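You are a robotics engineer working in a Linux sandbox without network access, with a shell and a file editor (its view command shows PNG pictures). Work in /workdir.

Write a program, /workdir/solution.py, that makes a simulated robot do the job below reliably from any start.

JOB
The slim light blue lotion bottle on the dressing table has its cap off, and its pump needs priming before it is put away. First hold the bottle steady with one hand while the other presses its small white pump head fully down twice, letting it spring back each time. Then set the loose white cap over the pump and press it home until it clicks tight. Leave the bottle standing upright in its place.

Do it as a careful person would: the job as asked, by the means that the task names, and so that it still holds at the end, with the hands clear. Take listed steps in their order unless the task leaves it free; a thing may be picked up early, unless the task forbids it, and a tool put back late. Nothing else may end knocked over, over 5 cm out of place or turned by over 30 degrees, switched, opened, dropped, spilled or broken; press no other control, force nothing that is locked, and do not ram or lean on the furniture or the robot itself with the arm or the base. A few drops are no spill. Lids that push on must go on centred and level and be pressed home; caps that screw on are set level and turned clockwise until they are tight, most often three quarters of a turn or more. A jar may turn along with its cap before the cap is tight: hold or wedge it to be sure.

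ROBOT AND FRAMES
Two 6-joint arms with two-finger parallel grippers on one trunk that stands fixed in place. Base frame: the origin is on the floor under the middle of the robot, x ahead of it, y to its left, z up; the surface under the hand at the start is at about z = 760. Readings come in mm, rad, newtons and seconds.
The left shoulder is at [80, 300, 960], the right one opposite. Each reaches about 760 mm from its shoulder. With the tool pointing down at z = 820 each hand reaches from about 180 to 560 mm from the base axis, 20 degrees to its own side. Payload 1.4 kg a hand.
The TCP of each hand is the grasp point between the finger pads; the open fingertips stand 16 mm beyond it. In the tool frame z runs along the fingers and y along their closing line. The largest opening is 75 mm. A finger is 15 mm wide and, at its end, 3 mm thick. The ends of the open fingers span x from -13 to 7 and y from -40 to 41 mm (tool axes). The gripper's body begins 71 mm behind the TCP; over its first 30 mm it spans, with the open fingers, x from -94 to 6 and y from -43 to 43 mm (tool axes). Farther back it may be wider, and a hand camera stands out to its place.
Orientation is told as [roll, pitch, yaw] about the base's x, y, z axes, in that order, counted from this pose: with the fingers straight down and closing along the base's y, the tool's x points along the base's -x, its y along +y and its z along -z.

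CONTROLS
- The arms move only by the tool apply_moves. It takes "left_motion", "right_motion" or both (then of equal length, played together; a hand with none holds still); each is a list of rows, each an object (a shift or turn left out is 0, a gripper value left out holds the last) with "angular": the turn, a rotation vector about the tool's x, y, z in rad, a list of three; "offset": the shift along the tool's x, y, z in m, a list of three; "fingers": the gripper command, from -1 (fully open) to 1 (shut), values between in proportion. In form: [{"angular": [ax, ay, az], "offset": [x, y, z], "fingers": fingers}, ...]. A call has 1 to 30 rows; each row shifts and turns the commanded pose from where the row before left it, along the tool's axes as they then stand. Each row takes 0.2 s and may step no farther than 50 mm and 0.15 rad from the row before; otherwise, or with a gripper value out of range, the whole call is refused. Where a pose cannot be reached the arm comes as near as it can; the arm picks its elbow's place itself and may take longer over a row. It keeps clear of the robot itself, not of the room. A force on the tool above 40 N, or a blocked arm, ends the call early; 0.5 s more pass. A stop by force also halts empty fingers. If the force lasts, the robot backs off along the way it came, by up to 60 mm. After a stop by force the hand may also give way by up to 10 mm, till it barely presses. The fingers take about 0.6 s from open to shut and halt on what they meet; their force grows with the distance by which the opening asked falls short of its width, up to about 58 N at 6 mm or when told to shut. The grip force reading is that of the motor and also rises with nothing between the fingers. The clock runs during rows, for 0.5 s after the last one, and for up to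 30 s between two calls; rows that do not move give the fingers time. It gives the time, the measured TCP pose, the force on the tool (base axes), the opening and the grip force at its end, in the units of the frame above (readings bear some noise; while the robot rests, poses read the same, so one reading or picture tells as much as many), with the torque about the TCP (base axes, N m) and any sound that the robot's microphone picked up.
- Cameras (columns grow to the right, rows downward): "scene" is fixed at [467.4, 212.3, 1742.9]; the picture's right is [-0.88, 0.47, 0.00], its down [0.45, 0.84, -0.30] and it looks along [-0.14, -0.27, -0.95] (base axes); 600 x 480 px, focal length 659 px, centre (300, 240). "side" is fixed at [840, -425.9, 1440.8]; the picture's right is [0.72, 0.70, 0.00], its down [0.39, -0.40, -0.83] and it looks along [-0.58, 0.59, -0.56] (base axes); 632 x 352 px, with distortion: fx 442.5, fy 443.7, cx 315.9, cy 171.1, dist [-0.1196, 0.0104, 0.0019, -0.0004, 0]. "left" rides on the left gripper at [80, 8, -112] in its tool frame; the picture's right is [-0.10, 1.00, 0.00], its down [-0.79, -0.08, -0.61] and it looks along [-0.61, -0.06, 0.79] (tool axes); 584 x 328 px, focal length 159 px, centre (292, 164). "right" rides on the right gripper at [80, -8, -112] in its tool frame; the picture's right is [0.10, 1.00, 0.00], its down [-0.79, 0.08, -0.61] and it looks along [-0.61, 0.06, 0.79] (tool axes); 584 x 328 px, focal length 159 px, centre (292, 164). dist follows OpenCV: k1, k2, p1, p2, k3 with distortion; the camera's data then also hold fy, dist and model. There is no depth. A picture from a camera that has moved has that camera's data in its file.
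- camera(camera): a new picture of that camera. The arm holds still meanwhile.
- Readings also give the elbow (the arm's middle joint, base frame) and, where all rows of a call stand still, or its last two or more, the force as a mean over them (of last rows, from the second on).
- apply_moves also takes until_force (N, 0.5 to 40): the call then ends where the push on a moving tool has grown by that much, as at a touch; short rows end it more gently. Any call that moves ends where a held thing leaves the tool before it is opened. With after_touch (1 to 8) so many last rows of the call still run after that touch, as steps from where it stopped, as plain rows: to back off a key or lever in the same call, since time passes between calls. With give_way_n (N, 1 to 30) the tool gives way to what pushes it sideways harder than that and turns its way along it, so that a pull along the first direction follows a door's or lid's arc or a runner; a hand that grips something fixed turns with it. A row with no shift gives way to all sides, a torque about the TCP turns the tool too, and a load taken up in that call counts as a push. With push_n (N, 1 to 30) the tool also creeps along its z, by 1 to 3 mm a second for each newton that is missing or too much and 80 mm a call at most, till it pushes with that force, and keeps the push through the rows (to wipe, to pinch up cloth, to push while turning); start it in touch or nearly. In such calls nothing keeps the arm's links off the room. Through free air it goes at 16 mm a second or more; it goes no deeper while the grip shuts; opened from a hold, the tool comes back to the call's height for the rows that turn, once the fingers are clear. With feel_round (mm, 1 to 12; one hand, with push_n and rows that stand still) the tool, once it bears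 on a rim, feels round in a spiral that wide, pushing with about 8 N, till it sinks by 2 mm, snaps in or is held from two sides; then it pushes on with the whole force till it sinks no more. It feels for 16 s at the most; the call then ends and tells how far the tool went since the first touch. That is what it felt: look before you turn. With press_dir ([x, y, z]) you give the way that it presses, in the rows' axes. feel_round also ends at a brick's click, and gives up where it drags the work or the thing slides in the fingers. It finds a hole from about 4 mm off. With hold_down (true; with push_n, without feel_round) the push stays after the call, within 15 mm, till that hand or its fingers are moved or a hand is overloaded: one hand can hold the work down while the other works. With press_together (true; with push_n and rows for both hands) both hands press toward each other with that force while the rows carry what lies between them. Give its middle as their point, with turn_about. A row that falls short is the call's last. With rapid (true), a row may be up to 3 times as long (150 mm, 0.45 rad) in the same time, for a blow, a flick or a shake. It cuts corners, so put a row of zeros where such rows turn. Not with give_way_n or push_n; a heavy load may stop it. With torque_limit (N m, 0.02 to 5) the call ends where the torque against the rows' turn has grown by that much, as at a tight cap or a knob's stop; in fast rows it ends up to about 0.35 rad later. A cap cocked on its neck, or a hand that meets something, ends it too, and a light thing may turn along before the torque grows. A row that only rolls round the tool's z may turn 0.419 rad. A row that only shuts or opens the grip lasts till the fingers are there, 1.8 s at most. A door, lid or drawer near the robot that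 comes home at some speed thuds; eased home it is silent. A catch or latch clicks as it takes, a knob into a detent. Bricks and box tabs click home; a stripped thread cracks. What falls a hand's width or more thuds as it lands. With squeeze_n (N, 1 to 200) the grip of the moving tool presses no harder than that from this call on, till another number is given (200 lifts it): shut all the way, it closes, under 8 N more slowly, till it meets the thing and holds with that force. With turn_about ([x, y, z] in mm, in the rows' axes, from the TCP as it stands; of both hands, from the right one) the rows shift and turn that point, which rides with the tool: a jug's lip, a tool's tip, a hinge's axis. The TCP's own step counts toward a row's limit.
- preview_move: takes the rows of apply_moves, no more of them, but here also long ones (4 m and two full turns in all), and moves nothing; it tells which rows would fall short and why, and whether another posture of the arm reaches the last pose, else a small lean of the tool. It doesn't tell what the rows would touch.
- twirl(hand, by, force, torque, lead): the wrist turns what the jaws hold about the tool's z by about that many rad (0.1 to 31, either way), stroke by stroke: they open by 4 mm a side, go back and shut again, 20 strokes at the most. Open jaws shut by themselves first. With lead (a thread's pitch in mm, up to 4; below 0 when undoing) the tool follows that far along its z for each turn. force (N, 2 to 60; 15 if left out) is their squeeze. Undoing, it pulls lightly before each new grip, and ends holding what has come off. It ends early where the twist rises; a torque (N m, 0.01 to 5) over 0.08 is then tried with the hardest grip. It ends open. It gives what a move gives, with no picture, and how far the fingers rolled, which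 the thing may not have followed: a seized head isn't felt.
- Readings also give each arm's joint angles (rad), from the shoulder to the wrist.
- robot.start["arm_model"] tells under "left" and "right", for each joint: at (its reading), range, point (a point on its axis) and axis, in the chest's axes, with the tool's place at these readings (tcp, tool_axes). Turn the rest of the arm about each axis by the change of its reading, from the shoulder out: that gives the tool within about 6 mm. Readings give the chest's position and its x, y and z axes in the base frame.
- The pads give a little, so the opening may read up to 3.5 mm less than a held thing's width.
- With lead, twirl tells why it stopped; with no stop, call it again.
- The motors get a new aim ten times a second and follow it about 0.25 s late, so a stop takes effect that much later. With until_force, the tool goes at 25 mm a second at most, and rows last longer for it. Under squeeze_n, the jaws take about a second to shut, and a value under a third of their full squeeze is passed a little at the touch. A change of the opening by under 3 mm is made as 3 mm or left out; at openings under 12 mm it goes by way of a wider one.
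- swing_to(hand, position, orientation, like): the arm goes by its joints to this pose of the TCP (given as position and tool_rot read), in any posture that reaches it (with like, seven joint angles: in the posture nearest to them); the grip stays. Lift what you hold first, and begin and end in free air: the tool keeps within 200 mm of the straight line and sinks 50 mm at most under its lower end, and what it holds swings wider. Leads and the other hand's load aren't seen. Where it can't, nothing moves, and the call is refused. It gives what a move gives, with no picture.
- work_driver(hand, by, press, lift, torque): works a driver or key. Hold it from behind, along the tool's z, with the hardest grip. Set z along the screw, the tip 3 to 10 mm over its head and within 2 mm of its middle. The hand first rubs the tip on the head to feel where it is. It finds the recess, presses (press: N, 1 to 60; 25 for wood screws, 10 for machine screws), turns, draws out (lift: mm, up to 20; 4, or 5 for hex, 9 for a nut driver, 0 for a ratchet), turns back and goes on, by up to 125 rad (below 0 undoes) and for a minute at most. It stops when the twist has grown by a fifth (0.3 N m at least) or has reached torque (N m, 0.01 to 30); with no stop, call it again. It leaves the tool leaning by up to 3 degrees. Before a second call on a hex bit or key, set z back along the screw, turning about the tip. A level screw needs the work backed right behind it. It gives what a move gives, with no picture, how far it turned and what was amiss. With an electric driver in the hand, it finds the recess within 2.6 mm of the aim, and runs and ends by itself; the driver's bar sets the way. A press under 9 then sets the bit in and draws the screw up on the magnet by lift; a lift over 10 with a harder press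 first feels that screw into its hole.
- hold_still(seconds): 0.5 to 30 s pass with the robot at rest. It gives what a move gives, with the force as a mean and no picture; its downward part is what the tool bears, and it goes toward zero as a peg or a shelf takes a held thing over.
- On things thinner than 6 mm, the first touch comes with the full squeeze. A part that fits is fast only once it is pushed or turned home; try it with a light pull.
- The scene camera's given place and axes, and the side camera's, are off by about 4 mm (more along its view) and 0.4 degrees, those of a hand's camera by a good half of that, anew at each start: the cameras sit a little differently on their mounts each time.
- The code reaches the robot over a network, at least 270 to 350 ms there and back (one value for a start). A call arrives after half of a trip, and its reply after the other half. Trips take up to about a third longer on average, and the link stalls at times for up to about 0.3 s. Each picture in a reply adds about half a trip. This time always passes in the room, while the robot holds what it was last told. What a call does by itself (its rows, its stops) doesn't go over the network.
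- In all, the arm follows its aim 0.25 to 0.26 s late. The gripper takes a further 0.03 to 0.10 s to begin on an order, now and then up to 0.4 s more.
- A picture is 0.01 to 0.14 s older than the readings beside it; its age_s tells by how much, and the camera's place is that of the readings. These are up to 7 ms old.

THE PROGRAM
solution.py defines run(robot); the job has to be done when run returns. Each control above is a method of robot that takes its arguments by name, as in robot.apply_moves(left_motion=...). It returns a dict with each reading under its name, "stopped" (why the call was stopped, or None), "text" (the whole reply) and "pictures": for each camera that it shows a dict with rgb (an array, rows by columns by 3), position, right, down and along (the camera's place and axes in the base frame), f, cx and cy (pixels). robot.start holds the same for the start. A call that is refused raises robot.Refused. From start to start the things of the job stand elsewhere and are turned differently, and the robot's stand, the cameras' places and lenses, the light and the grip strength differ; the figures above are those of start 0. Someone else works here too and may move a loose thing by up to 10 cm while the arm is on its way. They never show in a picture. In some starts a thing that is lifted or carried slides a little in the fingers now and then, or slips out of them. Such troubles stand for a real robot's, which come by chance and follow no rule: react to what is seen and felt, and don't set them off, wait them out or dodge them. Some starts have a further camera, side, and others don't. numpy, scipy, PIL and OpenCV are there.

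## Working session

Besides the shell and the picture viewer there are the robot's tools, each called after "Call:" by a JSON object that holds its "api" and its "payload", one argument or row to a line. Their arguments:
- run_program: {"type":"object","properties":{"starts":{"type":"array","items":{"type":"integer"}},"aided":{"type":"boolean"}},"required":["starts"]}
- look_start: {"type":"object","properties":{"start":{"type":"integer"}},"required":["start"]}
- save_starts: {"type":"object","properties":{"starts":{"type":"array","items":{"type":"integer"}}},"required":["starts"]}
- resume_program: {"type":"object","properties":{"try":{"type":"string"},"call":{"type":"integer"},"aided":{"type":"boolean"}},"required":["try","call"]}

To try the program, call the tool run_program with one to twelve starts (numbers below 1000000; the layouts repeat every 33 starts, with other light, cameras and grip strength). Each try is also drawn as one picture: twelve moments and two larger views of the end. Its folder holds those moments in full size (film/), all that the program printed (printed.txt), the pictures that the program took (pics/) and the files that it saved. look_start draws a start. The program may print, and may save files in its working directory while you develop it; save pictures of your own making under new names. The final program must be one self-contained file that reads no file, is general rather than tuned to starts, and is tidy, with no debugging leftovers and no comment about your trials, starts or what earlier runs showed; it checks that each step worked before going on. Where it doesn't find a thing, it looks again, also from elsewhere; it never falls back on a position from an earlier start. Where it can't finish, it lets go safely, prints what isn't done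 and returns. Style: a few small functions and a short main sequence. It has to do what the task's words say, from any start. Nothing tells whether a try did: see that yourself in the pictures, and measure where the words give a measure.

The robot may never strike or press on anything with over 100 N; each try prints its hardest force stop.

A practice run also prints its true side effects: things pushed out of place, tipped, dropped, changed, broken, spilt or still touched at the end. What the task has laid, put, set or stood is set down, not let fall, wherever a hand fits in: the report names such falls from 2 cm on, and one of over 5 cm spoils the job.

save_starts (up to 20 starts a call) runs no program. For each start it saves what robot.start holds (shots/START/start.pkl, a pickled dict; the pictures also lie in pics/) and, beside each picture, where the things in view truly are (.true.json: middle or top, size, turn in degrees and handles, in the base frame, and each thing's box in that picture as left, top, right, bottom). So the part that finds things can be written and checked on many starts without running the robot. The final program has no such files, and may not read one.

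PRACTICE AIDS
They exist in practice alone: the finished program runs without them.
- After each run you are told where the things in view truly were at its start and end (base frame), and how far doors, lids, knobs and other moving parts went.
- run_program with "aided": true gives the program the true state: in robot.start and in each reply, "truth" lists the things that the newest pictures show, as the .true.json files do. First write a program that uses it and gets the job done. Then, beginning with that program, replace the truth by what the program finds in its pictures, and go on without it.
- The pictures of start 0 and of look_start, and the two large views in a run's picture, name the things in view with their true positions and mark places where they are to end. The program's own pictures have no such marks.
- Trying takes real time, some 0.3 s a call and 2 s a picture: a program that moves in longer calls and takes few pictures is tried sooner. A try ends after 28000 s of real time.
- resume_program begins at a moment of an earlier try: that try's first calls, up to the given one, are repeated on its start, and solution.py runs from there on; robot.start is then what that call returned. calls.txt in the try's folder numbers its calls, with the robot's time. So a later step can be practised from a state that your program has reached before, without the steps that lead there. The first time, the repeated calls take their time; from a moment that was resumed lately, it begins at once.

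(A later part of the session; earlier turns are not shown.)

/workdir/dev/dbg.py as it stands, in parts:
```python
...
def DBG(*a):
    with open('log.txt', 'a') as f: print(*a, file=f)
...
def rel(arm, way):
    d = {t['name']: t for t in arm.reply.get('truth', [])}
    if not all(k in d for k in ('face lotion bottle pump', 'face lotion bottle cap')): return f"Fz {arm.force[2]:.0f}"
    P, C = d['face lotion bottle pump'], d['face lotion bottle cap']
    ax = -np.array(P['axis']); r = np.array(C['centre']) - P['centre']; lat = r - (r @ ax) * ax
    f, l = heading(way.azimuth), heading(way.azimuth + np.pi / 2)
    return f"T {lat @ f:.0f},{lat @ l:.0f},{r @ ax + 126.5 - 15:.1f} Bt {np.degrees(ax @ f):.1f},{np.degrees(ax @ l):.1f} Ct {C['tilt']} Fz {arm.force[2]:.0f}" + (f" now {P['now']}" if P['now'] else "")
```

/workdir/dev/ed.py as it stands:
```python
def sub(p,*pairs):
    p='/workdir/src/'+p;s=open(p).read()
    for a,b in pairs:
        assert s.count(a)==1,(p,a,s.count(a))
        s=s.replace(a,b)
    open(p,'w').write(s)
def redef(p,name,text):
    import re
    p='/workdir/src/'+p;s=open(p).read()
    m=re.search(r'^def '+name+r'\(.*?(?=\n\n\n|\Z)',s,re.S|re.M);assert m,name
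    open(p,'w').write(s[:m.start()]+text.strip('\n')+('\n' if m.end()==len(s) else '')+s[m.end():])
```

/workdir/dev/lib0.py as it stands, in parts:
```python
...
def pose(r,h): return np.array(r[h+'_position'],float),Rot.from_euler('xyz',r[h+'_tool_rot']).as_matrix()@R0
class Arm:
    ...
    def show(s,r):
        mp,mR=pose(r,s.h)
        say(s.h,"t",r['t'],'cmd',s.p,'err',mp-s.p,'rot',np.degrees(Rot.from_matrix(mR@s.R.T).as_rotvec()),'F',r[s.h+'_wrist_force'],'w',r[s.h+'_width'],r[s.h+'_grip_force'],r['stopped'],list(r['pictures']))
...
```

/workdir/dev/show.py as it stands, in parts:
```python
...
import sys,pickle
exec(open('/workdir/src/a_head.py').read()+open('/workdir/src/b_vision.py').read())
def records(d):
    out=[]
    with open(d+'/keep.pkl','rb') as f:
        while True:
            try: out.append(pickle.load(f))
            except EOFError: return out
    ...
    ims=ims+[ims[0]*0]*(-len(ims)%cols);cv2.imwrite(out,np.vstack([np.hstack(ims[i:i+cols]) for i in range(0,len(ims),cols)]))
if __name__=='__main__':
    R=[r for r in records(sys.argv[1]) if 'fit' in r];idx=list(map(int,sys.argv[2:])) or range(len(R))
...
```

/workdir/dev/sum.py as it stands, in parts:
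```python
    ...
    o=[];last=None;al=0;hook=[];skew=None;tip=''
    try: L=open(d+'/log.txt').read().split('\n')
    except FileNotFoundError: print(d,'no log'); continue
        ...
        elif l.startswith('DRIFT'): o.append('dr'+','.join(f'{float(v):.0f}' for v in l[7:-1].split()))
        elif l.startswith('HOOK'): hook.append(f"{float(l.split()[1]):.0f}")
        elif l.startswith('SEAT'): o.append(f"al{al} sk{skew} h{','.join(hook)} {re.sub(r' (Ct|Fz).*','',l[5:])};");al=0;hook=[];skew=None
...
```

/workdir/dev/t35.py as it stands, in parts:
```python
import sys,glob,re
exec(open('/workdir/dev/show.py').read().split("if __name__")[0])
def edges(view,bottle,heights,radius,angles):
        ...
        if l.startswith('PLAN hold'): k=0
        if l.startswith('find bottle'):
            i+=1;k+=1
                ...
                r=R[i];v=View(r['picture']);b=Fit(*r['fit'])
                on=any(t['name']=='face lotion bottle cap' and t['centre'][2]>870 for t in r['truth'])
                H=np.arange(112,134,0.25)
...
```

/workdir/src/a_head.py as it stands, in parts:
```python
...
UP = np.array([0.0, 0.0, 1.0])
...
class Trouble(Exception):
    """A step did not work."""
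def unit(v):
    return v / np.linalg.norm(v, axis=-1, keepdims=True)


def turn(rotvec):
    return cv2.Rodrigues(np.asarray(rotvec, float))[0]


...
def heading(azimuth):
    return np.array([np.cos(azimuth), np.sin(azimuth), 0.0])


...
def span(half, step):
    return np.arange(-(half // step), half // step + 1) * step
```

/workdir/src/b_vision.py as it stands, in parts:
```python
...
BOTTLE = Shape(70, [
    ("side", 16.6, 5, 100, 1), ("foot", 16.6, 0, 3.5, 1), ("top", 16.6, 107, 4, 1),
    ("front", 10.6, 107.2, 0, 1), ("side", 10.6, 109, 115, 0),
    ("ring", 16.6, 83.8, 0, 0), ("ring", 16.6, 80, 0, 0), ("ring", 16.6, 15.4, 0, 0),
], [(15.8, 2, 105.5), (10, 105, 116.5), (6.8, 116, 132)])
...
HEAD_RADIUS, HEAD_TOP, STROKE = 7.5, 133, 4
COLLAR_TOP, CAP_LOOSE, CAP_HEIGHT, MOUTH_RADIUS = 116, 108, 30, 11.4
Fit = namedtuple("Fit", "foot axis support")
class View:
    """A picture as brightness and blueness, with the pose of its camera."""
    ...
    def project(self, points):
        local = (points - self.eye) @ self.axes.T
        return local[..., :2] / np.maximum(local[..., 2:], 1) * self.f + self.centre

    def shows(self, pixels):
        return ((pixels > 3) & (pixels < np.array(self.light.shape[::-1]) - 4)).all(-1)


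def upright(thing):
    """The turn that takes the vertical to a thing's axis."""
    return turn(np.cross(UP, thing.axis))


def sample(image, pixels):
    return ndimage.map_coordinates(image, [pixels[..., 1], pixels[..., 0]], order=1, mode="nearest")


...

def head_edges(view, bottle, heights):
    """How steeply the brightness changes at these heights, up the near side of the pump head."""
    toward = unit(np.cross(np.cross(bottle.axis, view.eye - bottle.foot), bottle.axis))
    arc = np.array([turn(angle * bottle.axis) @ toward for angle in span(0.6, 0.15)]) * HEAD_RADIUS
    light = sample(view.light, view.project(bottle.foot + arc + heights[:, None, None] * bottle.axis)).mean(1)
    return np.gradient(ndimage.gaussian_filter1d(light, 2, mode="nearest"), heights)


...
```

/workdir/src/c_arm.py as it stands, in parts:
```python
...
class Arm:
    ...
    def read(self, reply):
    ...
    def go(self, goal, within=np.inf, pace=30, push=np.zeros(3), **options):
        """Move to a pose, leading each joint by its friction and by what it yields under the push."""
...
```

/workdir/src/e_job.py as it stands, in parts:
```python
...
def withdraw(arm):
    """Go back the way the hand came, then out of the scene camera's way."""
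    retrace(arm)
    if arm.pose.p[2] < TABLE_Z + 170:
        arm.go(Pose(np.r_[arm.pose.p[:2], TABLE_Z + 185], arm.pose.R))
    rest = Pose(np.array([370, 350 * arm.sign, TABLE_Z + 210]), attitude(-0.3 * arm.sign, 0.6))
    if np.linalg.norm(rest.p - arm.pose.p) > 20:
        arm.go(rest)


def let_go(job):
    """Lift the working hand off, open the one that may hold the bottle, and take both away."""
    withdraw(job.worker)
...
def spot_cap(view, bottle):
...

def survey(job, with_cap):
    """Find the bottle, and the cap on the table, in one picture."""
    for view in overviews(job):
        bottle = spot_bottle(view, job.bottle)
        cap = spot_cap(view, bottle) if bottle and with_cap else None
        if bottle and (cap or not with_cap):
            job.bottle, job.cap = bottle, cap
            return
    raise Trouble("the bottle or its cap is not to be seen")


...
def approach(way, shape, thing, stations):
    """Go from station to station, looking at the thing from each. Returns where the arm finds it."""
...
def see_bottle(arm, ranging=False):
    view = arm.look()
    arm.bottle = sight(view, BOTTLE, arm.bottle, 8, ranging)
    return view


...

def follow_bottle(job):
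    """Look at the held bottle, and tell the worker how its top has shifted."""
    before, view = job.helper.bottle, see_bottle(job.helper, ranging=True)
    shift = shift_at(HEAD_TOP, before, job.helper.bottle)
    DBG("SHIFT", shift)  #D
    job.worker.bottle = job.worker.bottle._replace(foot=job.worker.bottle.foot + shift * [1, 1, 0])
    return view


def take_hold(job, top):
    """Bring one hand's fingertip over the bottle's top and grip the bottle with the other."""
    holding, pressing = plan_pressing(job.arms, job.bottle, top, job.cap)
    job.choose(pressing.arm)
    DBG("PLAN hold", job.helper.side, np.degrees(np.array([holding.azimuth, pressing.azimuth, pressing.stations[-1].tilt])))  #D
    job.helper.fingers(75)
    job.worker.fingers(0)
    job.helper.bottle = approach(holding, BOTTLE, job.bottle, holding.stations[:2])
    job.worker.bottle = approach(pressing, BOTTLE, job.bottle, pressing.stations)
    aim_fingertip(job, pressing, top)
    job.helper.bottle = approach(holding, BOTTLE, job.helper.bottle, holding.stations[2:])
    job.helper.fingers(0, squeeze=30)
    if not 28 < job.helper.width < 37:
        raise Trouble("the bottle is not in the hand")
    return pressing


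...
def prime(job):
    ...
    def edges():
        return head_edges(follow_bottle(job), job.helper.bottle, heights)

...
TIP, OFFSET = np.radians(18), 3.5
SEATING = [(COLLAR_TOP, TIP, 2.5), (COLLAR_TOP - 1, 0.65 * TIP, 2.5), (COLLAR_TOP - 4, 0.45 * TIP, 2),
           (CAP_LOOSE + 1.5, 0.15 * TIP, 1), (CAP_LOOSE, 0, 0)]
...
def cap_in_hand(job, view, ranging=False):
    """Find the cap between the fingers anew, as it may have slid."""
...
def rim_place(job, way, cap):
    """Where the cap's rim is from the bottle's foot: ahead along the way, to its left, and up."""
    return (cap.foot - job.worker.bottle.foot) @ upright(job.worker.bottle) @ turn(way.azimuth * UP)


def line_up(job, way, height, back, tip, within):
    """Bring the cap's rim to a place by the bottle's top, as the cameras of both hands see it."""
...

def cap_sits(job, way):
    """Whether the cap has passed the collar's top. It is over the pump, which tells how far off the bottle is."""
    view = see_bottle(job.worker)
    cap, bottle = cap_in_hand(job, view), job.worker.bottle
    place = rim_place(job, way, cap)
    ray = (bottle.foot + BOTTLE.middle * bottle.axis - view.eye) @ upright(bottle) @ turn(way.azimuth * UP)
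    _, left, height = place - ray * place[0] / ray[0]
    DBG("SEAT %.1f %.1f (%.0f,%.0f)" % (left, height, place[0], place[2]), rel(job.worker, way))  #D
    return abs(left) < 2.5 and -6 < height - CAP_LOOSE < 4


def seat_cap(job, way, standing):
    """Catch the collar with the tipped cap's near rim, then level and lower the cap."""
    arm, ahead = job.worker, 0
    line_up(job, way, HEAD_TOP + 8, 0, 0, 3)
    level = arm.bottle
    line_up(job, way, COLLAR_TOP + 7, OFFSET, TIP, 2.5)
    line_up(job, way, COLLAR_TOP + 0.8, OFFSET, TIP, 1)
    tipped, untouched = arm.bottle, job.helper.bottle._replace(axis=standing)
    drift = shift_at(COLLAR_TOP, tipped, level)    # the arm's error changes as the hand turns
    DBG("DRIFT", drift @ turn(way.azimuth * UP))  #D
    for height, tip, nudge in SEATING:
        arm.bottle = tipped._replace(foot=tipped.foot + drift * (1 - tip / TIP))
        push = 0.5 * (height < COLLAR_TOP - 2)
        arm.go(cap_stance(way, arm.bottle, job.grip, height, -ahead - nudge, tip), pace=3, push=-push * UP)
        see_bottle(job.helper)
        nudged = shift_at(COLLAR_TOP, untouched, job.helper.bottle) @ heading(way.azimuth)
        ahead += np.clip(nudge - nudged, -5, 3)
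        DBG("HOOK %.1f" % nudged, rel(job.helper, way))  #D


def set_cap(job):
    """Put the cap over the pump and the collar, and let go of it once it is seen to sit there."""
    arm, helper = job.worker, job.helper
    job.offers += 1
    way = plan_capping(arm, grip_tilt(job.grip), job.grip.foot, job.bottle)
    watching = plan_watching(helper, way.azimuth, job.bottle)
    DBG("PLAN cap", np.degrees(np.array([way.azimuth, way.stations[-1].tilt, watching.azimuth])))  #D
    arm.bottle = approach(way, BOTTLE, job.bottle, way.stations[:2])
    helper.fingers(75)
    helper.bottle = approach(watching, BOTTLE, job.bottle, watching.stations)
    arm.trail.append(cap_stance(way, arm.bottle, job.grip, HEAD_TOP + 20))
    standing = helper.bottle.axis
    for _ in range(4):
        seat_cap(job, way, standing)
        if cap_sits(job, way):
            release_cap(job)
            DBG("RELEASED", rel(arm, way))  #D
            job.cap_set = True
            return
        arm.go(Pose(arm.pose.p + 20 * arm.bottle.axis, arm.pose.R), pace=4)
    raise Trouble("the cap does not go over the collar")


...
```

```bash
cd /workdir && python3 - <<'E'
exec(open('/workdir/dev/ed.py').read())
redef('b_vision.py','head_edges','''def wall_edges(view, bottle, heights, radius=HEAD_RADIUS, aside=0):
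    """How steeply the brightness changes at these heights, up a round wall on the bottle's axis."""
    toward = unit(np.cross(np.cross(bottle.axis, view.eye - bottle.foot), bottle.axis))
    arc = np.array([turn((aside + angle) * bottle.axis) @ toward for angle in span(4.6, 1.1) / radius]) * radius
    light = sample(view.light, view.project(bottle.foot + arc + heights[:, None, None] * bottle.axis)).mean(1)
    return np.gradient(ndimage.gaussian_filter1d(light, 2, mode="nearest"), heights)
''')
sub('e_job.py',('head_edges(follow','wall_edges(follow'),
('''        arm.go(rest)

''','''        arm.go(rest)
        if np.linalg.norm(rest.p - arm.pose.p) > 8:
            arm.aim, arm.sag = arm.pose, np.zeros(6)

'''),
('''    follow_bottle(job)
    job.worker.heard_click = False
''','''    view = follow_bottle(job)
    DBG("BARE", np.abs(wall_edges(view, job.helper.bottle, np.arange(114, 128, 0.25))).max().round(2))  #D
    if np.abs(wall_edges(view, job.helper.bottle, np.arange(114, 128, 0.25))).max() > 0.09:
        job.cap_set = False
        raise Trouble("the pump is bare")
    job.worker.heard_click = False
'''),
('''SEATING = [(COLLAR_TOP, TIP, 2.5), (COLLAR_TOP - 1, 0.65 * TIP, 2.5),''','''SEATING = [(COLLAR_TOP + 1, TIP, 2.5), (COLLAR_TOP - 1, 0.65 * TIP, 2.5),'''),
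('''    line_up(job, way, COLLAR_TOP + 0.8, OFFSET, TIP, 1)
''','''    line_up(job, way, COLLAR_TOP + 1.5, OFFSET, TIP, 1.5)
    line_up(job, way, COLLAR_TOP + 1.3, 1, TIP, 1.2)
'''),
('''        DBG("HOOK %.1f" % nudged, rel(job.helper, way))  #D
''','''        DBG("HOOK %.1f" % nudged, rel(job.helper, way))  #D
    arm.bottle = arm.bottle._replace(foot=arm.bottle.foot + nudged * heading(way.azimuth))
'''))
redef('e_job.py','cap_sits','''def cap_sits(job, way):
    """Whether the worker sees the cap's rim down at its seat, and the helper sees none at the collar's top."""
    view, side = see_bottle(job.worker), see_bottle(job.helper)
    rim = wall_edges(side, job.helper.bottle, COLLAR_TOP + span(3.5, 0.25), 12, 0.6 * job.helper.sign)
    place, bottle = rim_place(job, way, cap_in_hand(job, view)), job.worker.bottle
    ray = (bottle.foot + BOTTLE.middle * bottle.axis - view.eye) @ upright(bottle) @ turn(way.azimuth * UP)
    _, left, height = place - ray * place[0] / ray[0]    # with the bottle as far off as the cap
    DBG("SEAT %.1f %.1f (%.0f,%.0f) e%.0f" % (left, height, place[0], place[2], 100 * np.abs(rim).max()), rel(job.worker, way))  #D
    return abs(place[0]) < 6 and abs(left) < 2.5 and -6 < height - CAP_LOOSE < 4 and np.abs(rim).max() < 0.12
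''')
E
sed -i "s/        elif l.startswith('HOOK')/        elif l.startswith('BARE'): o.append('bare'+l[5:])\n        elif l.startswith('HOOK')/" dev/sum.py
./mk.sh src/d_plan.py src/e_job.py
cat > dev/t36.py <<'E'
import sys,glob,re
exec(open('/workdir/dev/show.py').read().split("if __name__")[0])
for pre in sys.argv[1:]:
  for d in sorted(glob.glob('runs/'+pre+'*')):
    R=[r for r in records(d) if r.get('shape')=='bottle'];i=-1;k=9;o=[];s=[]
    for l in open(d+'/log.txt'):
        if l.startswith('PLAN hold'): k=0
        if l.startswith('PLAN cap'): sign=1 if float(l.split('[')[1].split()[0])>float(l.split(']')[0].split()[-1]) else -1
        if l.startswith('find bottle'): i+=1
        if l.startswith('HOOK'): j=i
        if l.startswith('SEAT'):
            r=R[j];s.append(f"e{100*np.abs(wall_edges(View(r['picture']),Fit(*r['fit']),116+span(3.5,.25),12,0.6*sign)).max():.0f}")
        if l.startswith('SHIFT'):
            k+=1
            if k==1 and len(o)<3:
                r=R[i];v=View(r['picture']);b=Fit(*r['fit'])
                on=any(t['name']=='face lotion bottle cap' and t['centre'][2]>870 for t in r['truth'])
                o.append(f"{'ON' if on else 'off'} {np.abs(wall_edges(v,b,np.arange(114,128,0.25))).max()*100:.0f}")
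    print(d[5:8],d[-3:],*o,*s,end='; ')
E
python3 dev/t36.py 030 031 032
```

```text
030 113 off 22 ON 3 e7; 031 101 off 15 ON 5 e2 e2 e1 e2 e1 e1 e1 e1; 031 103 off 9 ON 3 e1; 031 105 off 28 ON 10 e2; 031 110 off 13 ON 5 e2; 031 115 off 24 ON 2 e5; 031 118 off 49 ON 4 e1; 031 120 off 32 ON 4 e2; 031 122 off 25 ON 5 e2; 032 100 off 10 ON 4 e2; 032 101 off 22 off 22 off 17 e44; 032 102 off 9 ON 2 e1; 032 104 off 30 ON 7 e3; 032 106 off 21 ON 3 e1; 032 115 off 22 ON 2 e1 e1; 
```

```bash
cd /workdir && python3 - <<'E'
exec(open('/workdir/dev/ed.py').read())
sub('e_job.py',
('''    view = follow_bottle(job)
    DBG("BARE", np.abs(wall_edges(view, job.helper.bottle, np.arange(114, 128, 0.25))).max().round(2))  #D
    if np.abs(wall_edges(view, job.helper.bottle, np.arange(114, 128, 0.25))).max() > 0.09:
        job.cap_set = False
        raise Trouble("the pump is bare")
''','''    follow_bottle(job)
'''),
('''    job.worker.bottle = approach(pressing, BOTTLE, job.bottle, pressing.stations)
''','''    if job.cap_set and pump_is_bare(job.helper):
        job.cap_set = job.cap is None
        raise Trouble("the cap is not on the bottle")
    job.worker.bottle = approach(pressing, BOTTLE, job.bottle, pressing.stations)
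'''),
('''def take_hold(job, top):''','''def pump_is_bare(arm):
    """Whether the dark gap under the pump head shows."""
    view = see_bottle(arm)
    edges = wall_edges(view, arm.bottle, np.arange(COLLAR_TOP - 2, HEAD_TOP - 5, 0.25))
    DBG("BARE", np.abs(edges).max().round(2))  #D
    return np.abs(edges).max() > 0.085


def take_hold(job, top):'''),
('''    """Find the bottle, and the cap on the table, in one picture."""''','''    """Find the bottle, and with it the cap if that stands on the table."""'''),
('''        cap = spot_cap(view, bottle) if bottle and with_cap else None
''','''        cap = bottle and spot_cap(view, bottle)
'''))
s=open('/workdir/src/e_job.py').read().replace('with_cap','need_cap');open('/workdir/src/e_job.py','w').write(s)
E
./mk.sh src/d_plan.py src/e_job.py
```

```text
(no output)
```

Call:
{"api": "run_program", "payload": {
  "starts": [101,102,107,108,109,111],
  "aided": true
}}

```text
start 101: the program ran to its end; ended at 824 s after 600 calls; force stops 0; side effects: none; picture: runs/033_start101/film.png
truly, at the start (base frame, mm): face lotion bottle middle [369.0, -144.0, 818.0], turned 135.0 degrees; face lotion bottle pump middle [369.0, -144.0, 886.0], slid to -0.0 (shut 0.0, open 4.0); honey cream jar lid middle [625.0, 365.0, 797.0], turned -75.0 degrees; honey cream jar middle [625.0, 365.0, 780.0], turned -75.0 degrees; face lotion bottle cap middle [440.0, 50.0, 775.0], turned -90.0 degrees; aloe cream jar lid middle [660.0, 280.0, 803.0], turned -15.0 degrees; expired clay mask jar lid middle [640.0, 190.0, 798.0], turned -90.0 degrees; aloe cream jar middle [660.0, 280.0, 782.0], turned -15.0 degrees; expired clay mask jar middle [640.0, 190.0, 781.0], turned -90.0 degrees; shea butter jar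 lid middle [678.0, 339.0, 795.0], turned -16.0 degrees; shea butter jar middle [678.0, 339.0, 779.0], turned -16.0 degrees; sleep cream jar lid middle [660.0, 445.0, 797.0], turned -132.0 degrees; lip balm stick cap middle [640.0, 110.0, 816.0], turned -90.0 degrees; give-away box middle [700.0, -320.0, 805.0], turned -92.0 degrees; lip balm stick middle [640.0, 110.0, 792.0], turned -90.0 degrees; enzyme mask jar lid middle [702.0, 244.0, 783.0], turned 5.0 degrees
truly, at the end (base frame, mm): face lotion bottle middle [397.0, -130.0, 818.0], turned 133.0 degrees; face lotion bottle pump middle [397.0, -130.0, 886.0], slid to -0.0 (shut 0.0, open 4.0); face lotion bottle cap middle [397.0, -130.0, 882.0], turned -113.0 degrees; honey cream jar lid middle [625.0, 365.0, 797.0], turned -75.0 degrees; honey cream jar middle [625.0, 365.0, 780.0], turned -75.0 degrees; aloe cream jar lid middle [660.0, 280.0, 803.0], turned -15.0 degrees; sleep cream jar lid middle [660.0, 445.0, 797.0], turned -132.0 degrees; aloe cream jar middle [660.0, 280.0, 782.0], turned -15.0 degrees; shea butter jar lid middle [678.0, 339.0, 795.0], turned -16.0 degrees; expired clay mask jar lid middle [640.0, 190.0, 798.0], turned -90.0 degrees; sleep cream jar middle [660.0, 445.0, 781.0], turned -132.0 degrees; day cream jar lid middle [635.0, 525.0, 798.0], turned -40.0 degrees; shea butter jar middle [678.0, 339.0, 779.0], turned -16.0 degrees; expired clay mask jar middle [640.0, 190.0, 781.0], turned -90.0 degrees; give-away box middle [700.0, -320.0, 805.0], turned -92.0 degrees; day cream jar middle [635.0, 525.0, 781.0], turned -40.0 degrees
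truly, parts that move: face lotion bottle pump slides from 0 (shut) to 4 (open) mm: -0 at the start, -0 to 4 on the way, -0 at the end
Trouble: the cap does not go over the collar
Trouble: the cap does not go over the collar
The pump is primed and the cap is on tight.

start 102: the program ran to its end; ended at 342 s after 217 calls; force stops 0; side effects: none; picture: runs/033_start102/film.png
truly, at the start (base frame, mm): face lotion bottle middle [432.0, -73.0, 818.0], turned 90.0 degrees; face lotion bottle pump middle [432.0, -73.0, 886.0], slid to -0.0 (shut 0.0, open 4.0); honey cream jar lid middle [625.0, 365.0, 797.0], turned -75.0 degrees; honey cream jar middle [625.0, 365.0, 780.0], turned -75.0 degrees; face lotion bottle cap middle [440.0, 50.0, 775.0], turned -90.0 degrees; aloe cream jar lid middle [660.0, 280.0, 803.0], turned -15.0 degrees; expired clay mask jar lid middle [640.0, 190.0, 798.0], turned -90.0 degrees; aloe cream jar middle [660.0, 280.0, 782.0], turned -15.0 degrees; expired clay mask jar middle [640.0, 190.0, 781.0], turned -90.0 degrees; shea butter jar lid middle [678.0, 339.0, 795.0], turned -16.0 degrees; shea butter jar middle [678.0, 339.0, 779.0], turned -16.0 degrees; sleep cream jar lid middle [660.0, 445.0, 797.0], turned -132.0 degrees; lip balm stick cap middle [640.0, 110.0, 816.0], turned -90.0 degrees; give-away box middle [700.0, -320.0, 805.0], turned -92.0 degrees; sleep cream jar middle [660.0, 445.0, 781.0], turned -132.0 degrees; lip balm stick middle [640.0, 110.0, 792.0], turned -90.0 degrees
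truly, at the end (base frame, mm): face lotion bottle middle [433.0, -76.0, 818.0], turned 89.0 degrees; face lotion bottle pump middle [433.0, -76.0, 886.0], slid to -0.0 (shut 0.0, open 4.0); face lotion bottle cap middle [433.0, -76.0, 882.0], turned -91.0 degrees; honey cream jar lid middle [625.0, 365.0, 797.0], turned -75.0 degrees; honey cream jar middle [625.0, 365.0, 780.0], turned -75.0 degrees; aloe cream jar lid middle [660.0, 280.0, 803.0], turned -15.0 degrees; sleep cream jar lid middle [660.0, 445.0, 797.0], turned -132.0 degrees; aloe cream jar middle [660.0, 280.0, 782.0], turned -15.0 degrees; shea butter jar lid middle [678.0, 339.0, 795.0], turned -16.0 degrees; expired clay mask jar lid middle [640.0, 190.0, 798.0], turned -90.0 degrees; sleep cream jar middle [660.0, 445.0, 781.0], turned -132.0 degrees; day cream jar lid middle [635.0, 525.0, 798.0], turned -40.0 degrees; shea butter jar middle [678.0, 339.0, 779.0], turned -16.0 degrees; expired clay mask jar middle [640.0, 190.0, 781.0], turned -90.0 degrees; day cream jar middle [635.0, 525.0, 781.0], turned -40.0 degrees; give-away box middle [700.0, -320.0, 805.0], turned -92.0 degrees
truly, parts that move: face lotion bottle pump slides from 0 (shut) to 4 (open) mm: -0 at the start, -0 to 4 on the way, -0 at the end
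Trouble: the cap is not in the hand
The pump is primed and the cap is on tight.

start 107: the program ran to its end; ended at 455 s after 328 calls; force stops 0; side effects: none; picture: runs/033_start107/film.png
truly, at the start (base frame, mm): face lotion bottle middle [538.0, -13.0, 818.0], turned -154.0 degrees; face lotion bottle pump middle [538.0, -13.0, 886.0], slid to -0.0 (shut 0.0, open 4.0); honey cream jar lid middle [625.0, 315.0, 797.0], turned -75.0 degrees; honey cream jar middle [625.0, 315.0, 780.0], turned -75.0 degrees; aloe cream jar lid middle [660.0, 230.0, 803.0], turned -15.0 degrees; aloe cream jar middle [660.0, 230.0, 782.0], turned -15.0 degrees; sleep cream jar lid middle [660.0, 395.0, 797.0], turned -132.0 degrees; shea butter jar lid middle [678.0, 289.0, 795.0], turned -16.0 degrees; sleep cream jar middle [660.0, 395.0, 781.0], turned -132.0 degrees; shea butter jar middle [678.0, 289.0, 779.0], turned -16.0 degrees; expired clay mask jar lid middle [640.0, 140.0, 798.0], turned -90.0 degrees; day cream jar lid middle [635.0, 475.0, 798.0], turned -40.0 degrees; expired clay mask jar middle [640.0, 140.0, 781.0], turned -90.0 degrees; day cream jar middle [635.0, 475.0, 781.0], turned -40.0 degrees; face lotion bottle cap middle [440.0, 0.0, 775.0], turned -90.0 degrees; give-away box middle [700.0, -370.0, 805.0], turned -92.0 degrees
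truly, at the end (base frame, mm): face lotion bottle middle [559.0, 7.0, 818.0], turned -157.0 degrees; face lotion bottle pump middle [559.0, 7.0, 886.0], slid to -0.0 (shut 0.0, open 4.0); honey cream jar lid middle [625.0, 315.0, 797.0], turned -75.0 degrees; honey cream jar middle [625.0, 315.0, 780.0], turned -75.0 degrees; day cream jar lid middle [635.0, 475.0, 798.0], turned -40.0 degrees; sleep cream jar lid middle [660.0, 395.0, 797.0], turned -132.0 degrees; day cream jar middle [635.0, 475.0, 781.0], turned -40.0 degrees; sleep cream jar middle [660.0, 395.0, 781.0], turned -132.0 degrees; aloe cream jar lid middle [660.0, 230.0, 803.0], turned -15.0 degrees; shea butter jar lid middle [678.0, 289.0, 795.0], turned -16.0 degrees; aloe cream jar middle [660.0, 230.0, 782.0], turned -15.0 degrees; shea butter jar middle [678.0, 289.0, 779.0], turned -16.0 degrees; give-away box middle [700.0, -370.0, 805.0], turned -92.0 degrees; eye patches carton middle [718.0, 354.0, 819.0], turned -53.0 degrees; essence bottle cap middle [365.0, 701.0, 809.0], turned -90.0 degrees; after sun tube middle [688.0, 498.0, 831.0], turned 74.0 degrees
truly, parts that move: face lotion bottle pump slides from 0 (shut) to 4 (open) mm: -0 at the start, -0 to 4 on the way, -0 at the end
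The pump is primed and the cap is on tight.

start 108: the program ran to its end; ended at 314 s after 214 calls; force stops 0; side effects: none; picture: runs/033_start108/film.png
truly, at the start (base frame, mm): face lotion bottle middle [542.0, -31.0, 818.0], turned -8.0 degrees; face lotion bottle pump middle [542.0, -31.0, 886.0], slid to -0.0 (shut 0.0, open 4.0); honey cream jar lid middle [625.0, 315.0, 797.0], turned -75.0 degrees; honey cream jar middle [625.0, 315.0, 780.0], turned -75.0 degrees; aloe cream jar lid middle [660.0, 230.0, 803.0], turned -15.0 degrees; aloe cream jar middle [660.0, 230.0, 782.0], turned -15.0 degrees; sleep cream jar lid middle [660.0, 395.0, 797.0], turned -132.0 degrees; shea butter jar lid middle [678.0, 289.0, 795.0], turned -16.0 degrees; sleep cream jar middle [660.0, 395.0, 781.0], turned -132.0 degrees; shea butter jar middle [678.0, 289.0, 779.0], turned -16.0 degrees; expired clay mask jar lid middle [640.0, 140.0, 798.0], turned -90.0 degrees; day cream jar lid middle [635.0, 475.0, 798.0], turned -40.0 degrees; expired clay mask jar middle [640.0, 140.0, 781.0], turned -90.0 degrees; day cream jar middle [635.0, 475.0, 781.0], turned -40.0 degrees; face lotion bottle cap middle [440.0, 0.0, 775.0], turned -90.0 degrees; give-away box middle [700.0, -370.0, 805.0], turned -92.0 degrees
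truly, at the end (base frame, mm): face lotion bottle middle [542.0, -33.0, 818.0], turned -9.0 degrees; face lotion bottle pump middle [542.0, -33.0, 886.0], slid to -0.0 (shut 0.0, open 4.0); honey cream jar lid middle [625.0, 315.0, 797.0], turned -75.0 degrees; honey cream jar middle [625.0, 315.0, 780.0], turned -75.0 degrees; retinol cream jar lid middle [357.0, 629.0, 794.0], turned 0.0 degrees; sleep cream jar lid middle [660.0, 395.0, 797.0], turned -132.0 degrees; day cream jar lid middle [635.0, 475.0, 798.0], turned -40.0 degrees; sleep cream jar middle [660.0, 395.0, 781.0], turned -132.0 degrees; day cream jar middle [635.0, 475.0, 781.0], turned -40.0 degrees; aloe cream jar lid middle [660.0, 230.0, 803.0], turned -15.0 degrees; shea butter jar lid middle [678.0, 289.0, 795.0], turned -16.0 degrees; aloe cream jar middle [660.0, 230.0, 782.0], turned -15.0 degrees; shea butter jar middle [678.0, 289.0, 779.0], turned -16.0 degrees; face lotion bottle cap middle [542.0, -33.0, 882.0], turned -100.0 degrees; eye patches carton middle [718.0, 354.0, 819.0], turned -53.0 degrees; expired clay mask jar lid middle [640.0, 140.0, 798.0], turned -90.0 degrees
truly, parts that move: face lotion bottle pump slides from 0 (shut) to 4 (open) mm: -0 at the start, -0 to 4 on the way, -0 at the end
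The pump is primed and the cap is on tight.

start 109: the program ran to its end; ended at 287 s after 186 calls; force stops 0; side effects: none; picture: runs/033_start109/film.png
truly, at the start (base frame, mm): face lotion bottle middle [506.0, 18.0, 818.0], turned 42.0 degrees; face lotion bottle pump middle [506.0, 18.0, 886.0], slid to -0.0 (shut 0.0, open 4.0); face lotion bottle cap middle [490.0, 100.0, 775.0], turned -90.0 degrees; expired clay mask jar lid middle [690.0, 240.0, 798.0], turned -90.0 degrees; honey cream jar lid middle [675.0, 415.0, 797.0], turned -75.0 degrees; expired clay mask jar middle [690.0, 240.0, 781.0], turned -90.0 degrees; honey cream jar middle [675.0, 415.0, 780.0], turned -75.0 degrees; aloe cream jar lid middle [710.0, 330.0, 803.0], turned -15.0 degrees; lip balm stick cap middle [690.0, 160.0, 816.0], turned -90.0 degrees; aloe cream jar middle [710.0, 330.0, 782.0], turned -15.0 degrees; lip balm stick middle [690.0, 160.0, 792.0], turned -90.0 degrees; shea butter jar lid middle [728.0, 389.0, 795.0], turned -16.0 degrees; shea butter jar middle [728.0, 389.0, 779.0], turned -16.0 degrees; enzyme mask jar lid middle [752.0, 294.0, 783.0], turned 5.0 degrees; give-away box middle [750.0, -270.0, 805.0], turned -92.0 degrees; lip balm stick cap middle [710.0, 110.0, 816.0], turned -70.0 degrees
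truly, at the end (base frame, mm): face lotion bottle middle [507.0, 17.0, 818.0], turned 43.0 degrees; face lotion bottle pump middle [507.0, 17.0, 886.0], slid to -0.0 (shut 0.0, open 4.0); honey cream jar lid middle [675.0, 415.0, 797.0], turned -75.0 degrees; honey cream jar middle [675.0, 415.0, 780.0], turned -75.0 degrees; face lotion bottle cap middle [507.0, 17.0, 882.0], turned -70.0 degrees; aloe cream jar lid middle [710.0, 330.0, 803.0], turned -15.0 degrees; expired clay mask jar lid middle [690.0, 240.0, 798.0], turned -90.0 degrees; expired clay mask jar middle [690.0, 240.0, 781.0], turned -90.0 degrees; aloe cream jar middle [710.0, 330.0, 782.0], turned -15.0 degrees; lip balm stick cap middle [690.0, 160.0, 816.0], turned -90.0 degrees; sleep cream jar lid middle [710.0, 495.0, 797.0], turned -132.0 degrees; shea butter jar middle [728.0, 389.0, 779.0], turned -16.0 degrees; lip balm stick middle [690.0, 160.0, 792.0], turned -90.0 degrees; day cream jar lid middle [685.0, 575.0, 798.0], turned -40.0 degrees; enzyme mask jar lid middle [752.0, 294.0, 783.0], turned 5.0 degrees; day cream jar middle [685.0, 575.0, 781.0], turned -40.0 degrees
truly, parts that move: face lotion bottle pump slides from 0 (shut) to 4 (open) mm: -0 at the start, -0 to 4 on the way, -0 at the end
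The pump is primed and the cap is on tight.

start 111: the program ran to its end; ended at 622 s after 450 calls; force stops 0; side effects: none; picture: runs/033_start111/film.png
truly, at the start (base frame, mm): face lotion bottle middle [455.0, -28.0, 818.0], turned 45.0 degrees; face lotion bottle pump middle [455.0, -28.0, 886.0], slid to -0.0 (shut 0.0, open 4.0); face lotion bottle cap middle [440.0, 100.0, 775.0], turned -90.0 degrees; expired clay mask jar lid middle [640.0, 240.0, 798.0], turned -90.0 degrees; honey cream jar lid middle [625.0, 415.0, 797.0], turned -75.0 degrees; expired clay mask jar middle [640.0, 240.0, 781.0], turned -90.0 degrees; aloe cream jar lid middle [660.0, 330.0, 803.0], turned -15.0 degrees; honey cream jar middle [625.0, 415.0, 780.0], turned -75.0 degrees; aloe cream jar middle [660.0, 330.0, 782.0], turned -15.0 degrees; lip balm stick cap middle [640.0, 160.0, 816.0], turned -90.0 degrees; lip balm stick middle [640.0, 160.0, 792.0], turned -90.0 degrees; shea butter jar lid middle [678.0, 389.0, 795.0], turned -16.0 degrees; shea butter jar middle [678.0, 389.0, 779.0], turned -16.0 degrees; give-away box middle [700.0, -270.0, 805.0], turned -92.0 degrees; enzyme mask jar lid middle [702.0, 294.0, 783.0], turned 5.0 degrees; enzyme mask jar middle [702.0, 294.0, 773.0], turned 5.0 degrees
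truly, at the end (base frame, mm): face lotion bottle middle [477.0, -45.0, 818.0], turned 41.0 degrees; face lotion bottle pump middle [477.0, -45.0, 886.0], slid to -0.0 (shut 0.0, open 4.0); honey cream jar lid middle [625.0, 415.0, 797.0], turned -75.0 degrees; honey cream jar middle [625.0, 415.0, 780.0], turned -75.0 degrees; face lotion bottle cap middle [477.0, -45.0, 882.0], turned -102.0 degrees; aloe cream jar lid middle [660.0, 330.0, 803.0], turned -15.0 degrees; expired clay mask jar lid middle [640.0, 240.0, 798.0], turned -90.0 degrees; aloe cream jar middle [660.0, 330.0, 782.0], turned -15.0 degrees; expired clay mask jar middle [640.0, 240.0, 781.0], turned -90.0 degrees; shea butter jar lid middle [678.0, 389.0, 795.0], turned -16.0 degrees; lip balm stick cap middle [640.0, 160.0, 816.0], turned -90.0 degrees; sleep cream jar lid middle [660.0, 495.0, 797.0], turned -132.0 degrees; shea butter jar middle [678.0, 389.0, 779.0], turned -16.0 degrees; sleep cream jar middle [660.0, 495.0, 781.0], turned -132.0 degrees; lip balm stick middle [640.0, 160.0, 792.0], turned -90.0 degrees; give-away box middle [700.0, -270.0, 805.0], turned -92.0 degrees
truly, parts that move: face lotion bottle pump slides from 0 (shut) to 4 (open) mm: -0 at the start, -0 to 4 on the way, -0 at the end
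Trouble: the cap does not go over the collar
The pump is primed and the cap is on tight.
```

```bash
cd /workdir && python3 dev/sum.py 033; grep -h "survey cap" runs/033*/log.txt | tr '\n' ';'
```

```text
101: || hold left [-75 45 26] aim(-0,0)1 14N/3.5 19N-29N/4.0 S128.75; 14N/3.0 20N-30N/4.0 S129.0; || pick right [40 38] 69 || cap [30 38 -60] dr-1,2,2 al5 sk7 h0,2,2,4,2 0.1 115.3 (0,115) e5 T -5,-1,114.6 Bt -0.8,-0.2; dr-0,3,1 MOVED[10,5,0] al5 sk12 h-1,4,4,2,4 0.3 114.7 (1,114) e8 T -2,0,115.5 Bt 0.0,0.0; dr-1,2,0 MOVED[8,4,0] al11 sk3 h1,4,4,5,3 0.4 113.5 (-1,114) e15 T -2,0,114.5 Bt -0.5,0.3; dr-1,1,1 MOVED[7,4,0] al10 sk7 h-0,4,5,5,2 -0.0 112.2 (-3,114) e12 T -8,0,114.7 Bt -1.3,0.1; !!the cap does not go over the collar!! || cap [30 44 -60] dr-2,1,2 al8 sk9 h2,4,4,3,2 0.4 113.8 (-0,114) e11 T -2,0,115.5 Bt 0.0,0.0; dr-2,3,1 MOVED[8,3,0] al8 sk2 h1,4,5,5,3 0.3 113.6 (-1,114) e16 T -4,-0,115.5 Bt 0.0,0.0; dr-1,2,1 al5 sk0 h1,5,5,3,2 0.2 114.6 (0,114) e16 T -2,0,115.5 Bt 0.0,0.0; MOVED[-8,-4,0] dr-2,2,2 al10 sk0 h2,5,5,4,2 0.2 114.5 (-1,115) e23 T -2,0,115.5 Bt 0.0,0.0; !!the cap does not go over the collar!! || pick left [-30 38] 114 || cap [-50 38 50] dr-3,2,3 al8 sk0 h2,4,-0,1,2 0.1 109.1 (2,108) e2 T 1,1,108.5 Bt 0.0,0.0; || hold right [55 -65 28] bare0.03 aim(-5,-0)3 snap 15N || END 2 True d31 z882] tilt 0
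102: || hold left [-65 55 26] aim(-2,-1)2 12N/3.1 21N-27N/4.0 S128.5; 12N/2.8 18N-29N/4.0 S128.5; || pick right [40 38] 26 !!the cap is not in the hand!! || pick left [-40 38] 29 || cap [-40 39 50] dr0,1,-0 al9 sk2 h1,4,0,2,1 -0.0 108.4 (-0,109) e1 T -0,0,108.5 Bt -0.8,0.1; || hold right [60 -60 26] bare0.03 aim(2,-2)2 snap 15N || END 2 True d3 z882] tilt 0
107: || hold left [-70 50 32] aim(0,0)1 15N/3.8 22N-30N/4.0 S128.5; 13N/3.4 21N-28N/4.0 S128.25; || pick right [40 42] 28 || cap [30 41 -60] dr3,-1,-1 al6 sk0 h3,6,6,6,2 0.5 108.2 (-9,113) e27 T -10,-1,114.8 Bt -1.6,-0.4; MOVED[8,5,0] dr-0,2,-3 al7 sk2 h2,4,4,4,2 -0.1 117.2 (1,117) e14 T -3,1,114.6 Bt -1.3,0.1; MOVED[8,5,0] dr-1,-1,-3 MOVED[8,5,0] al10 sk3 h5,5,5,3,0 0.2 111.7 (-4,114) e30 T -6,-1,115.5 Bt 0.0,0.0; dr-1,1,-6 al11 sk12 h2,2,1,1,1 0.3 108.5 (1,108) e1 T -1,0,109.5 Bt 0.0,0.0; || hold right [70 -50 36] bare0.03 aim(3,-4)3 14N snap 23N || END 2 True d29 END 2 True B [559, 7, 818] tilt 0 | P [559, 7, 886] now -0.0
108: || hold left [-70 50 30] aim(0,0)2 10N/2.4 22N-28N/4.0 S128.5; 11N/3.0 21N-28N/4.0 S128.5; || pick right [40 38] 31 || cap [30 38 -60] dr1,3,-1 al10 sk9 h-0,2,2,0,1 1.1 109.4 (3,107) e2 T -0,-1,108.5 Bt 0.8,0.2; || hold left [-65 55 32] bare0.02 aim(1,-0)7 aim(1,-1)6 aim(0,-2)5 aim(0,-2)3 14N snap 22N || END 2 True d2 z882] tilt 0
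109: || hold right [60 -60 26] aim(2,0)2 14N/3.5 21N-31N/4.0 S128.5; 9N/2.4 23N-29N/4.0 S128.5; || pick left [-50 42] 27 || cap [-30 42 60] dr-0,1,1 al5 sk2 h2,3,0,1,2 -0.3 108.3 (-0,109) e3 T -0,0,108.5 Bt -0.8,0.2; || hold right [60 -60 26] bare0.03 aim(5,-4)6 aim(2,1)2 snap 10N || END 2 True d1 z882] tilt 0
111: || hold left [-60 60 26] aim(0,1)1 11N/2.4 22N-29N/4.0 S128.75; 13N/2.9 21N-30N/4.0 S128.75; || pick left [-30 38] 53 || cap [-40 37 50] dr-6,1,8 al9 sk3 h3,4,5,3,2 0.3 109.4 (-3,112) e23 T -3,-0,115.6 Bt -1.2,-0.3; dr-6,2,7 MOVED[7,-7,0] al8 sk2 h2,5,5,3,2 0.2 110.7 (-2,113) e19 T -2,-1,115.6 Bt -1.6,0.1; dr-6,3,8 MOVED[7,-5,0] al7 sk2 h3,5,5,3,7 0.2 108.1 (-7,114) e32 T -10,-1,116.5 Bt 0.0,0.0; dr-4,4,7 MOVED[7,-4,0] al8 sk3 h3,4,4,4,2 0.2 114.6 (-1,115) e14 T -2,-1,116.5 Bt 0.0,0.0; !!the cap does not go over the collar!! || cap [-40 32 50] dr-6,2,8 al8 sk2 h3,4,4,3,0 0.3 114.0 (0,114) e16 T -2,-1,115.5 Bt 0.0,0.0; dr-6,2,7 al9 sk2 h0,5,4,2,1 0.3 113.5 (-1,114) e16 T -3,0,115.5 Bt 0.0,0.0; dr-5,4,6 al7 sk2 h2,2,3,1,0 0.9 109.0 (1,108) e1 T 0,0,108.5 Bt 0.0,0.0; || hold left [-65 55 26] bare0.02 aim(0,1)0 13N snap 21N || END 2 True d28 z882] tilt 0
survey cap 0.66 [436.  53. 760.];survey cap 0.65 [436.  53. 760.];survey cap 0.66 [434.5  51.5 760. ];survey cap 0.72 [445.5  51.5 760. ];survey cap 0.71 [445.5  51.5 760. ];survey cap 0.72 [428.5  34.5 760. ];survey cap 0.77 [442.5   7.5 760. ];survey cap 0.78 [442.5   7.5 760. ];survey cap 0.68 [444.  -3. 760.];survey cap 0.66 [444.  -3. 760.];survey cap 0.79 [486.   99.5 760. ];survey cap 0.79 [486.   99.5 760. ];survey cap 0.72 [445.5 104.  760. ];survey cap 0.72 [445.5 104.  760. ];
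```

```bash
cd /workdir && cat > dev/hs.py <<'E'
import sys,glob,re
for pre in sys.argv[1:]:
  for d in sorted(glob.glob('/workdir/runs/'+pre+'*')):
    o=[];A='';n=0
    for l in open(d+'/log.txt'):
        m=re.search(r'T (\S+) Bt (\S+),\S+ Ct (\d+)',l)
        if l.startswith('ALIGN') and m: A=m.group(1).replace('-0','0')+'@'+m.group(3)
        if l.startswith('go'): e=re.search(r'err \[(.*?)\]',l).group(1).split()[2]
        if l.startswith('HOOK') and m:
            t=m.group(1).split(',');o.append(f"{t[0]},{float(t[2])-100:.1f}@{m.group(3)} n{float(l.split()[1]):.0f} z{-float(e):.0f}")
        if l.startswith('SEAT'):
            n+=1
            if n<4 or float(t[2])<112: print(d[-12:-9],d[-3:],A,'>',' | '.join(o))
            o=[]
E
python3 dev/hs.py 033; python3 dev/hs.py 031 | grep -v ' 101 '
```

```text
033 101 -9,-1,118.5@28 > -9,13.5@27 n0 z-4 | -6,14.5@21 n2 z-2 | -6,13.5@18 n2 z-1 | -5,14.5@13 n4 z1 | -5,14.6@11 n2 z3
033 101 -9,0,116.5@21 > -6,14.5@20 n-1 z-2 | -4,14.5@15 n4 z-1 | -4,13.5@12 n4 z1 | -2,14.5@7 n2 z4 | -2,15.5@5 n4 z6
033 101 -7,0,117.5@21 > -5,13.5@21 n1 z-3 | -5,14.5@15 n4 z-1 | -4,14.5@12 n4 z2 | -4,15.5@7 n5 z5 | -2,14.5@5 n3 z7
033 101 -5,0,117.5@16 > -4,17.5@17 n2 z2 | -2,13.5@11 n4 z-1 | -1,10.5@7 n-0 z-1 | -1,8.5@2 n1 z0 | 1,8.5@1 n2 z2
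033 102 -6,0,116.5@18 > -5,15.5@18 n1 z-1 | -4,14.5@12 n4 z-0 | -1,9.5@9 n0 z-1 | -1,8.5@3 n2 z-0 | -0,8.5@1 n1 z1
033 107 -7,0,117.5@23 > -7,16.5@23 n3 z-0 | -5,17.5@17 n6 z2 | -8,14.5@13 n6 z1 | -10,15.5@8 n6 z3 | -10,14.8@6 n2 z5
033 107 -6,0,116.5@23 > -6,14.5@23 n2 z-2 | -5,15.5@17 n4 z-0 | -5,14.5@13 n4 z2 | -4,14.5@9 n4 z5 | -3,14.6@7 n2 z7
033 107 -7,0,116.5@23 > -6,15.5@23 n5 z0 | -7,14.5@17 n5 z1 | -8,14.5@14 n5 z4 | -7,15.5@9 n3 z7 | -6,15.5@7 n0 z9
033 107 -7,0,115.5@21 > -4,13.5@21 n2 z-2 | -4,13.5@15 n2 z-0 | -4,11.5@12 n1 z1 | -1,9.5@7 n1 z2 | -1,9.5@4 n1 z4
033 108 -11,2,114.5@22 > -7,16.3@22 n-0 z0 | -4,14.3@16 n2 z0 | -4,11.3@12 n2 z-1 | -1,8.5@6 n0 z-2 | -0,8.5@4 n1 z0
033 109 -7,0,116.5@20 > -5,14.5@20 n2 z-2 | -4,15.5@14 n3 z1 | -2,9.5@10 n0 z-2 | -1,8.5@5 n1 z-1 | -0,8.5@3 n2 z0
033 111 -6,0,117.5@19 > -5,15.5@19 n3 z-1 | -5,15.5@13 n4 z-0 | -5,15.5@10 n5 z1 | -4,15.6@5 n3 z3 | -3,15.6@3 n2 z5
033 111 -6,-1,116.5@17 > -4,12.5@17 n2 z-3 | -3,14.5@11 n5 z0 | -4,15.5@9 n5 z2 | -2,15.5@4 n3 z5 | -2,15.6@2 n2 z6
033 111 -6,-1,116.5@19 > -5,15.5@19 n3 z-0 | -5,16.5@13 n5 z1 | -6,15.5@10 n5 z2 | -6,15.6@5 n3 z4 | -10,15.5@2 n7 z5
033 111 -6,0,115.5@18 > -4,14.5@18 n2 z-1 | -4,13.5@12 n2 z-1 | -2,9.5@9 n3 z-1 | 0,9.5@3 n1 z-1 | 0,8.5@1 n0 z0
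031 103 -13,0,114.5@28 > -8,13.5@28 n-0 z-1 | -6,13.4@22 n2 z-0 | -5,11.4@18 n2 z-0 | -3,11.5@13 n0 z0 | -2,10.5@10 n0 z1
031 105 -6,0,114.5@21 > -6,12.2@21 n6 z-1 | -3,13.5@15 n0 z-1 | -3,11.5@11 n-0 z-1 | -2,9.5@6 n-1 z-1 | 0,9.5@3 n-0 z-1
031 110 -10,1,116.5@21 > -6,15.5@20 n-0 z0 | -4,16.5@15 n-0 z1 | -3,10.5@10 n-0 z-1 | -1,9.5@5 n0 z-0 | 0,9.5@3 n0 z1
031 115 -9,-1,116.5@17 > -5,15.5@17 n0 z-0 | -4,16.4@11 n1 z0 | -2,16.5@8 n1 z2 | -1,16.5@2 n-0 z2 | 0,15.5@1 n1 z3
031 118 -8,-1,116.5@18 > -5,14.4@18 n1 z-0 | -3,13.5@11 n1 z-2 | -2,9.5@7 n0 z-3 | 0,9.5@2 n0 z-4 | 1,7.5@1 n1 z-3
031 120 -12,2,114.5@23 > -7,13.4@23 n1 z-2 | -5,16.5@17 n1 z0 | -4,12.5@13 n-0 z-2 | -1,11.5@7 n-0 z-3 | -1,10.5@5 n-0 z-3
031 122 -9,0,115.5@19 > -6,14.4@19 n2 z0 | -4,12.4@13 n3 z-0 | -4,11.3@10 n5 z2 | 0,8.5@5 n0 z2 | 0,8.5@3 n3 z4
```

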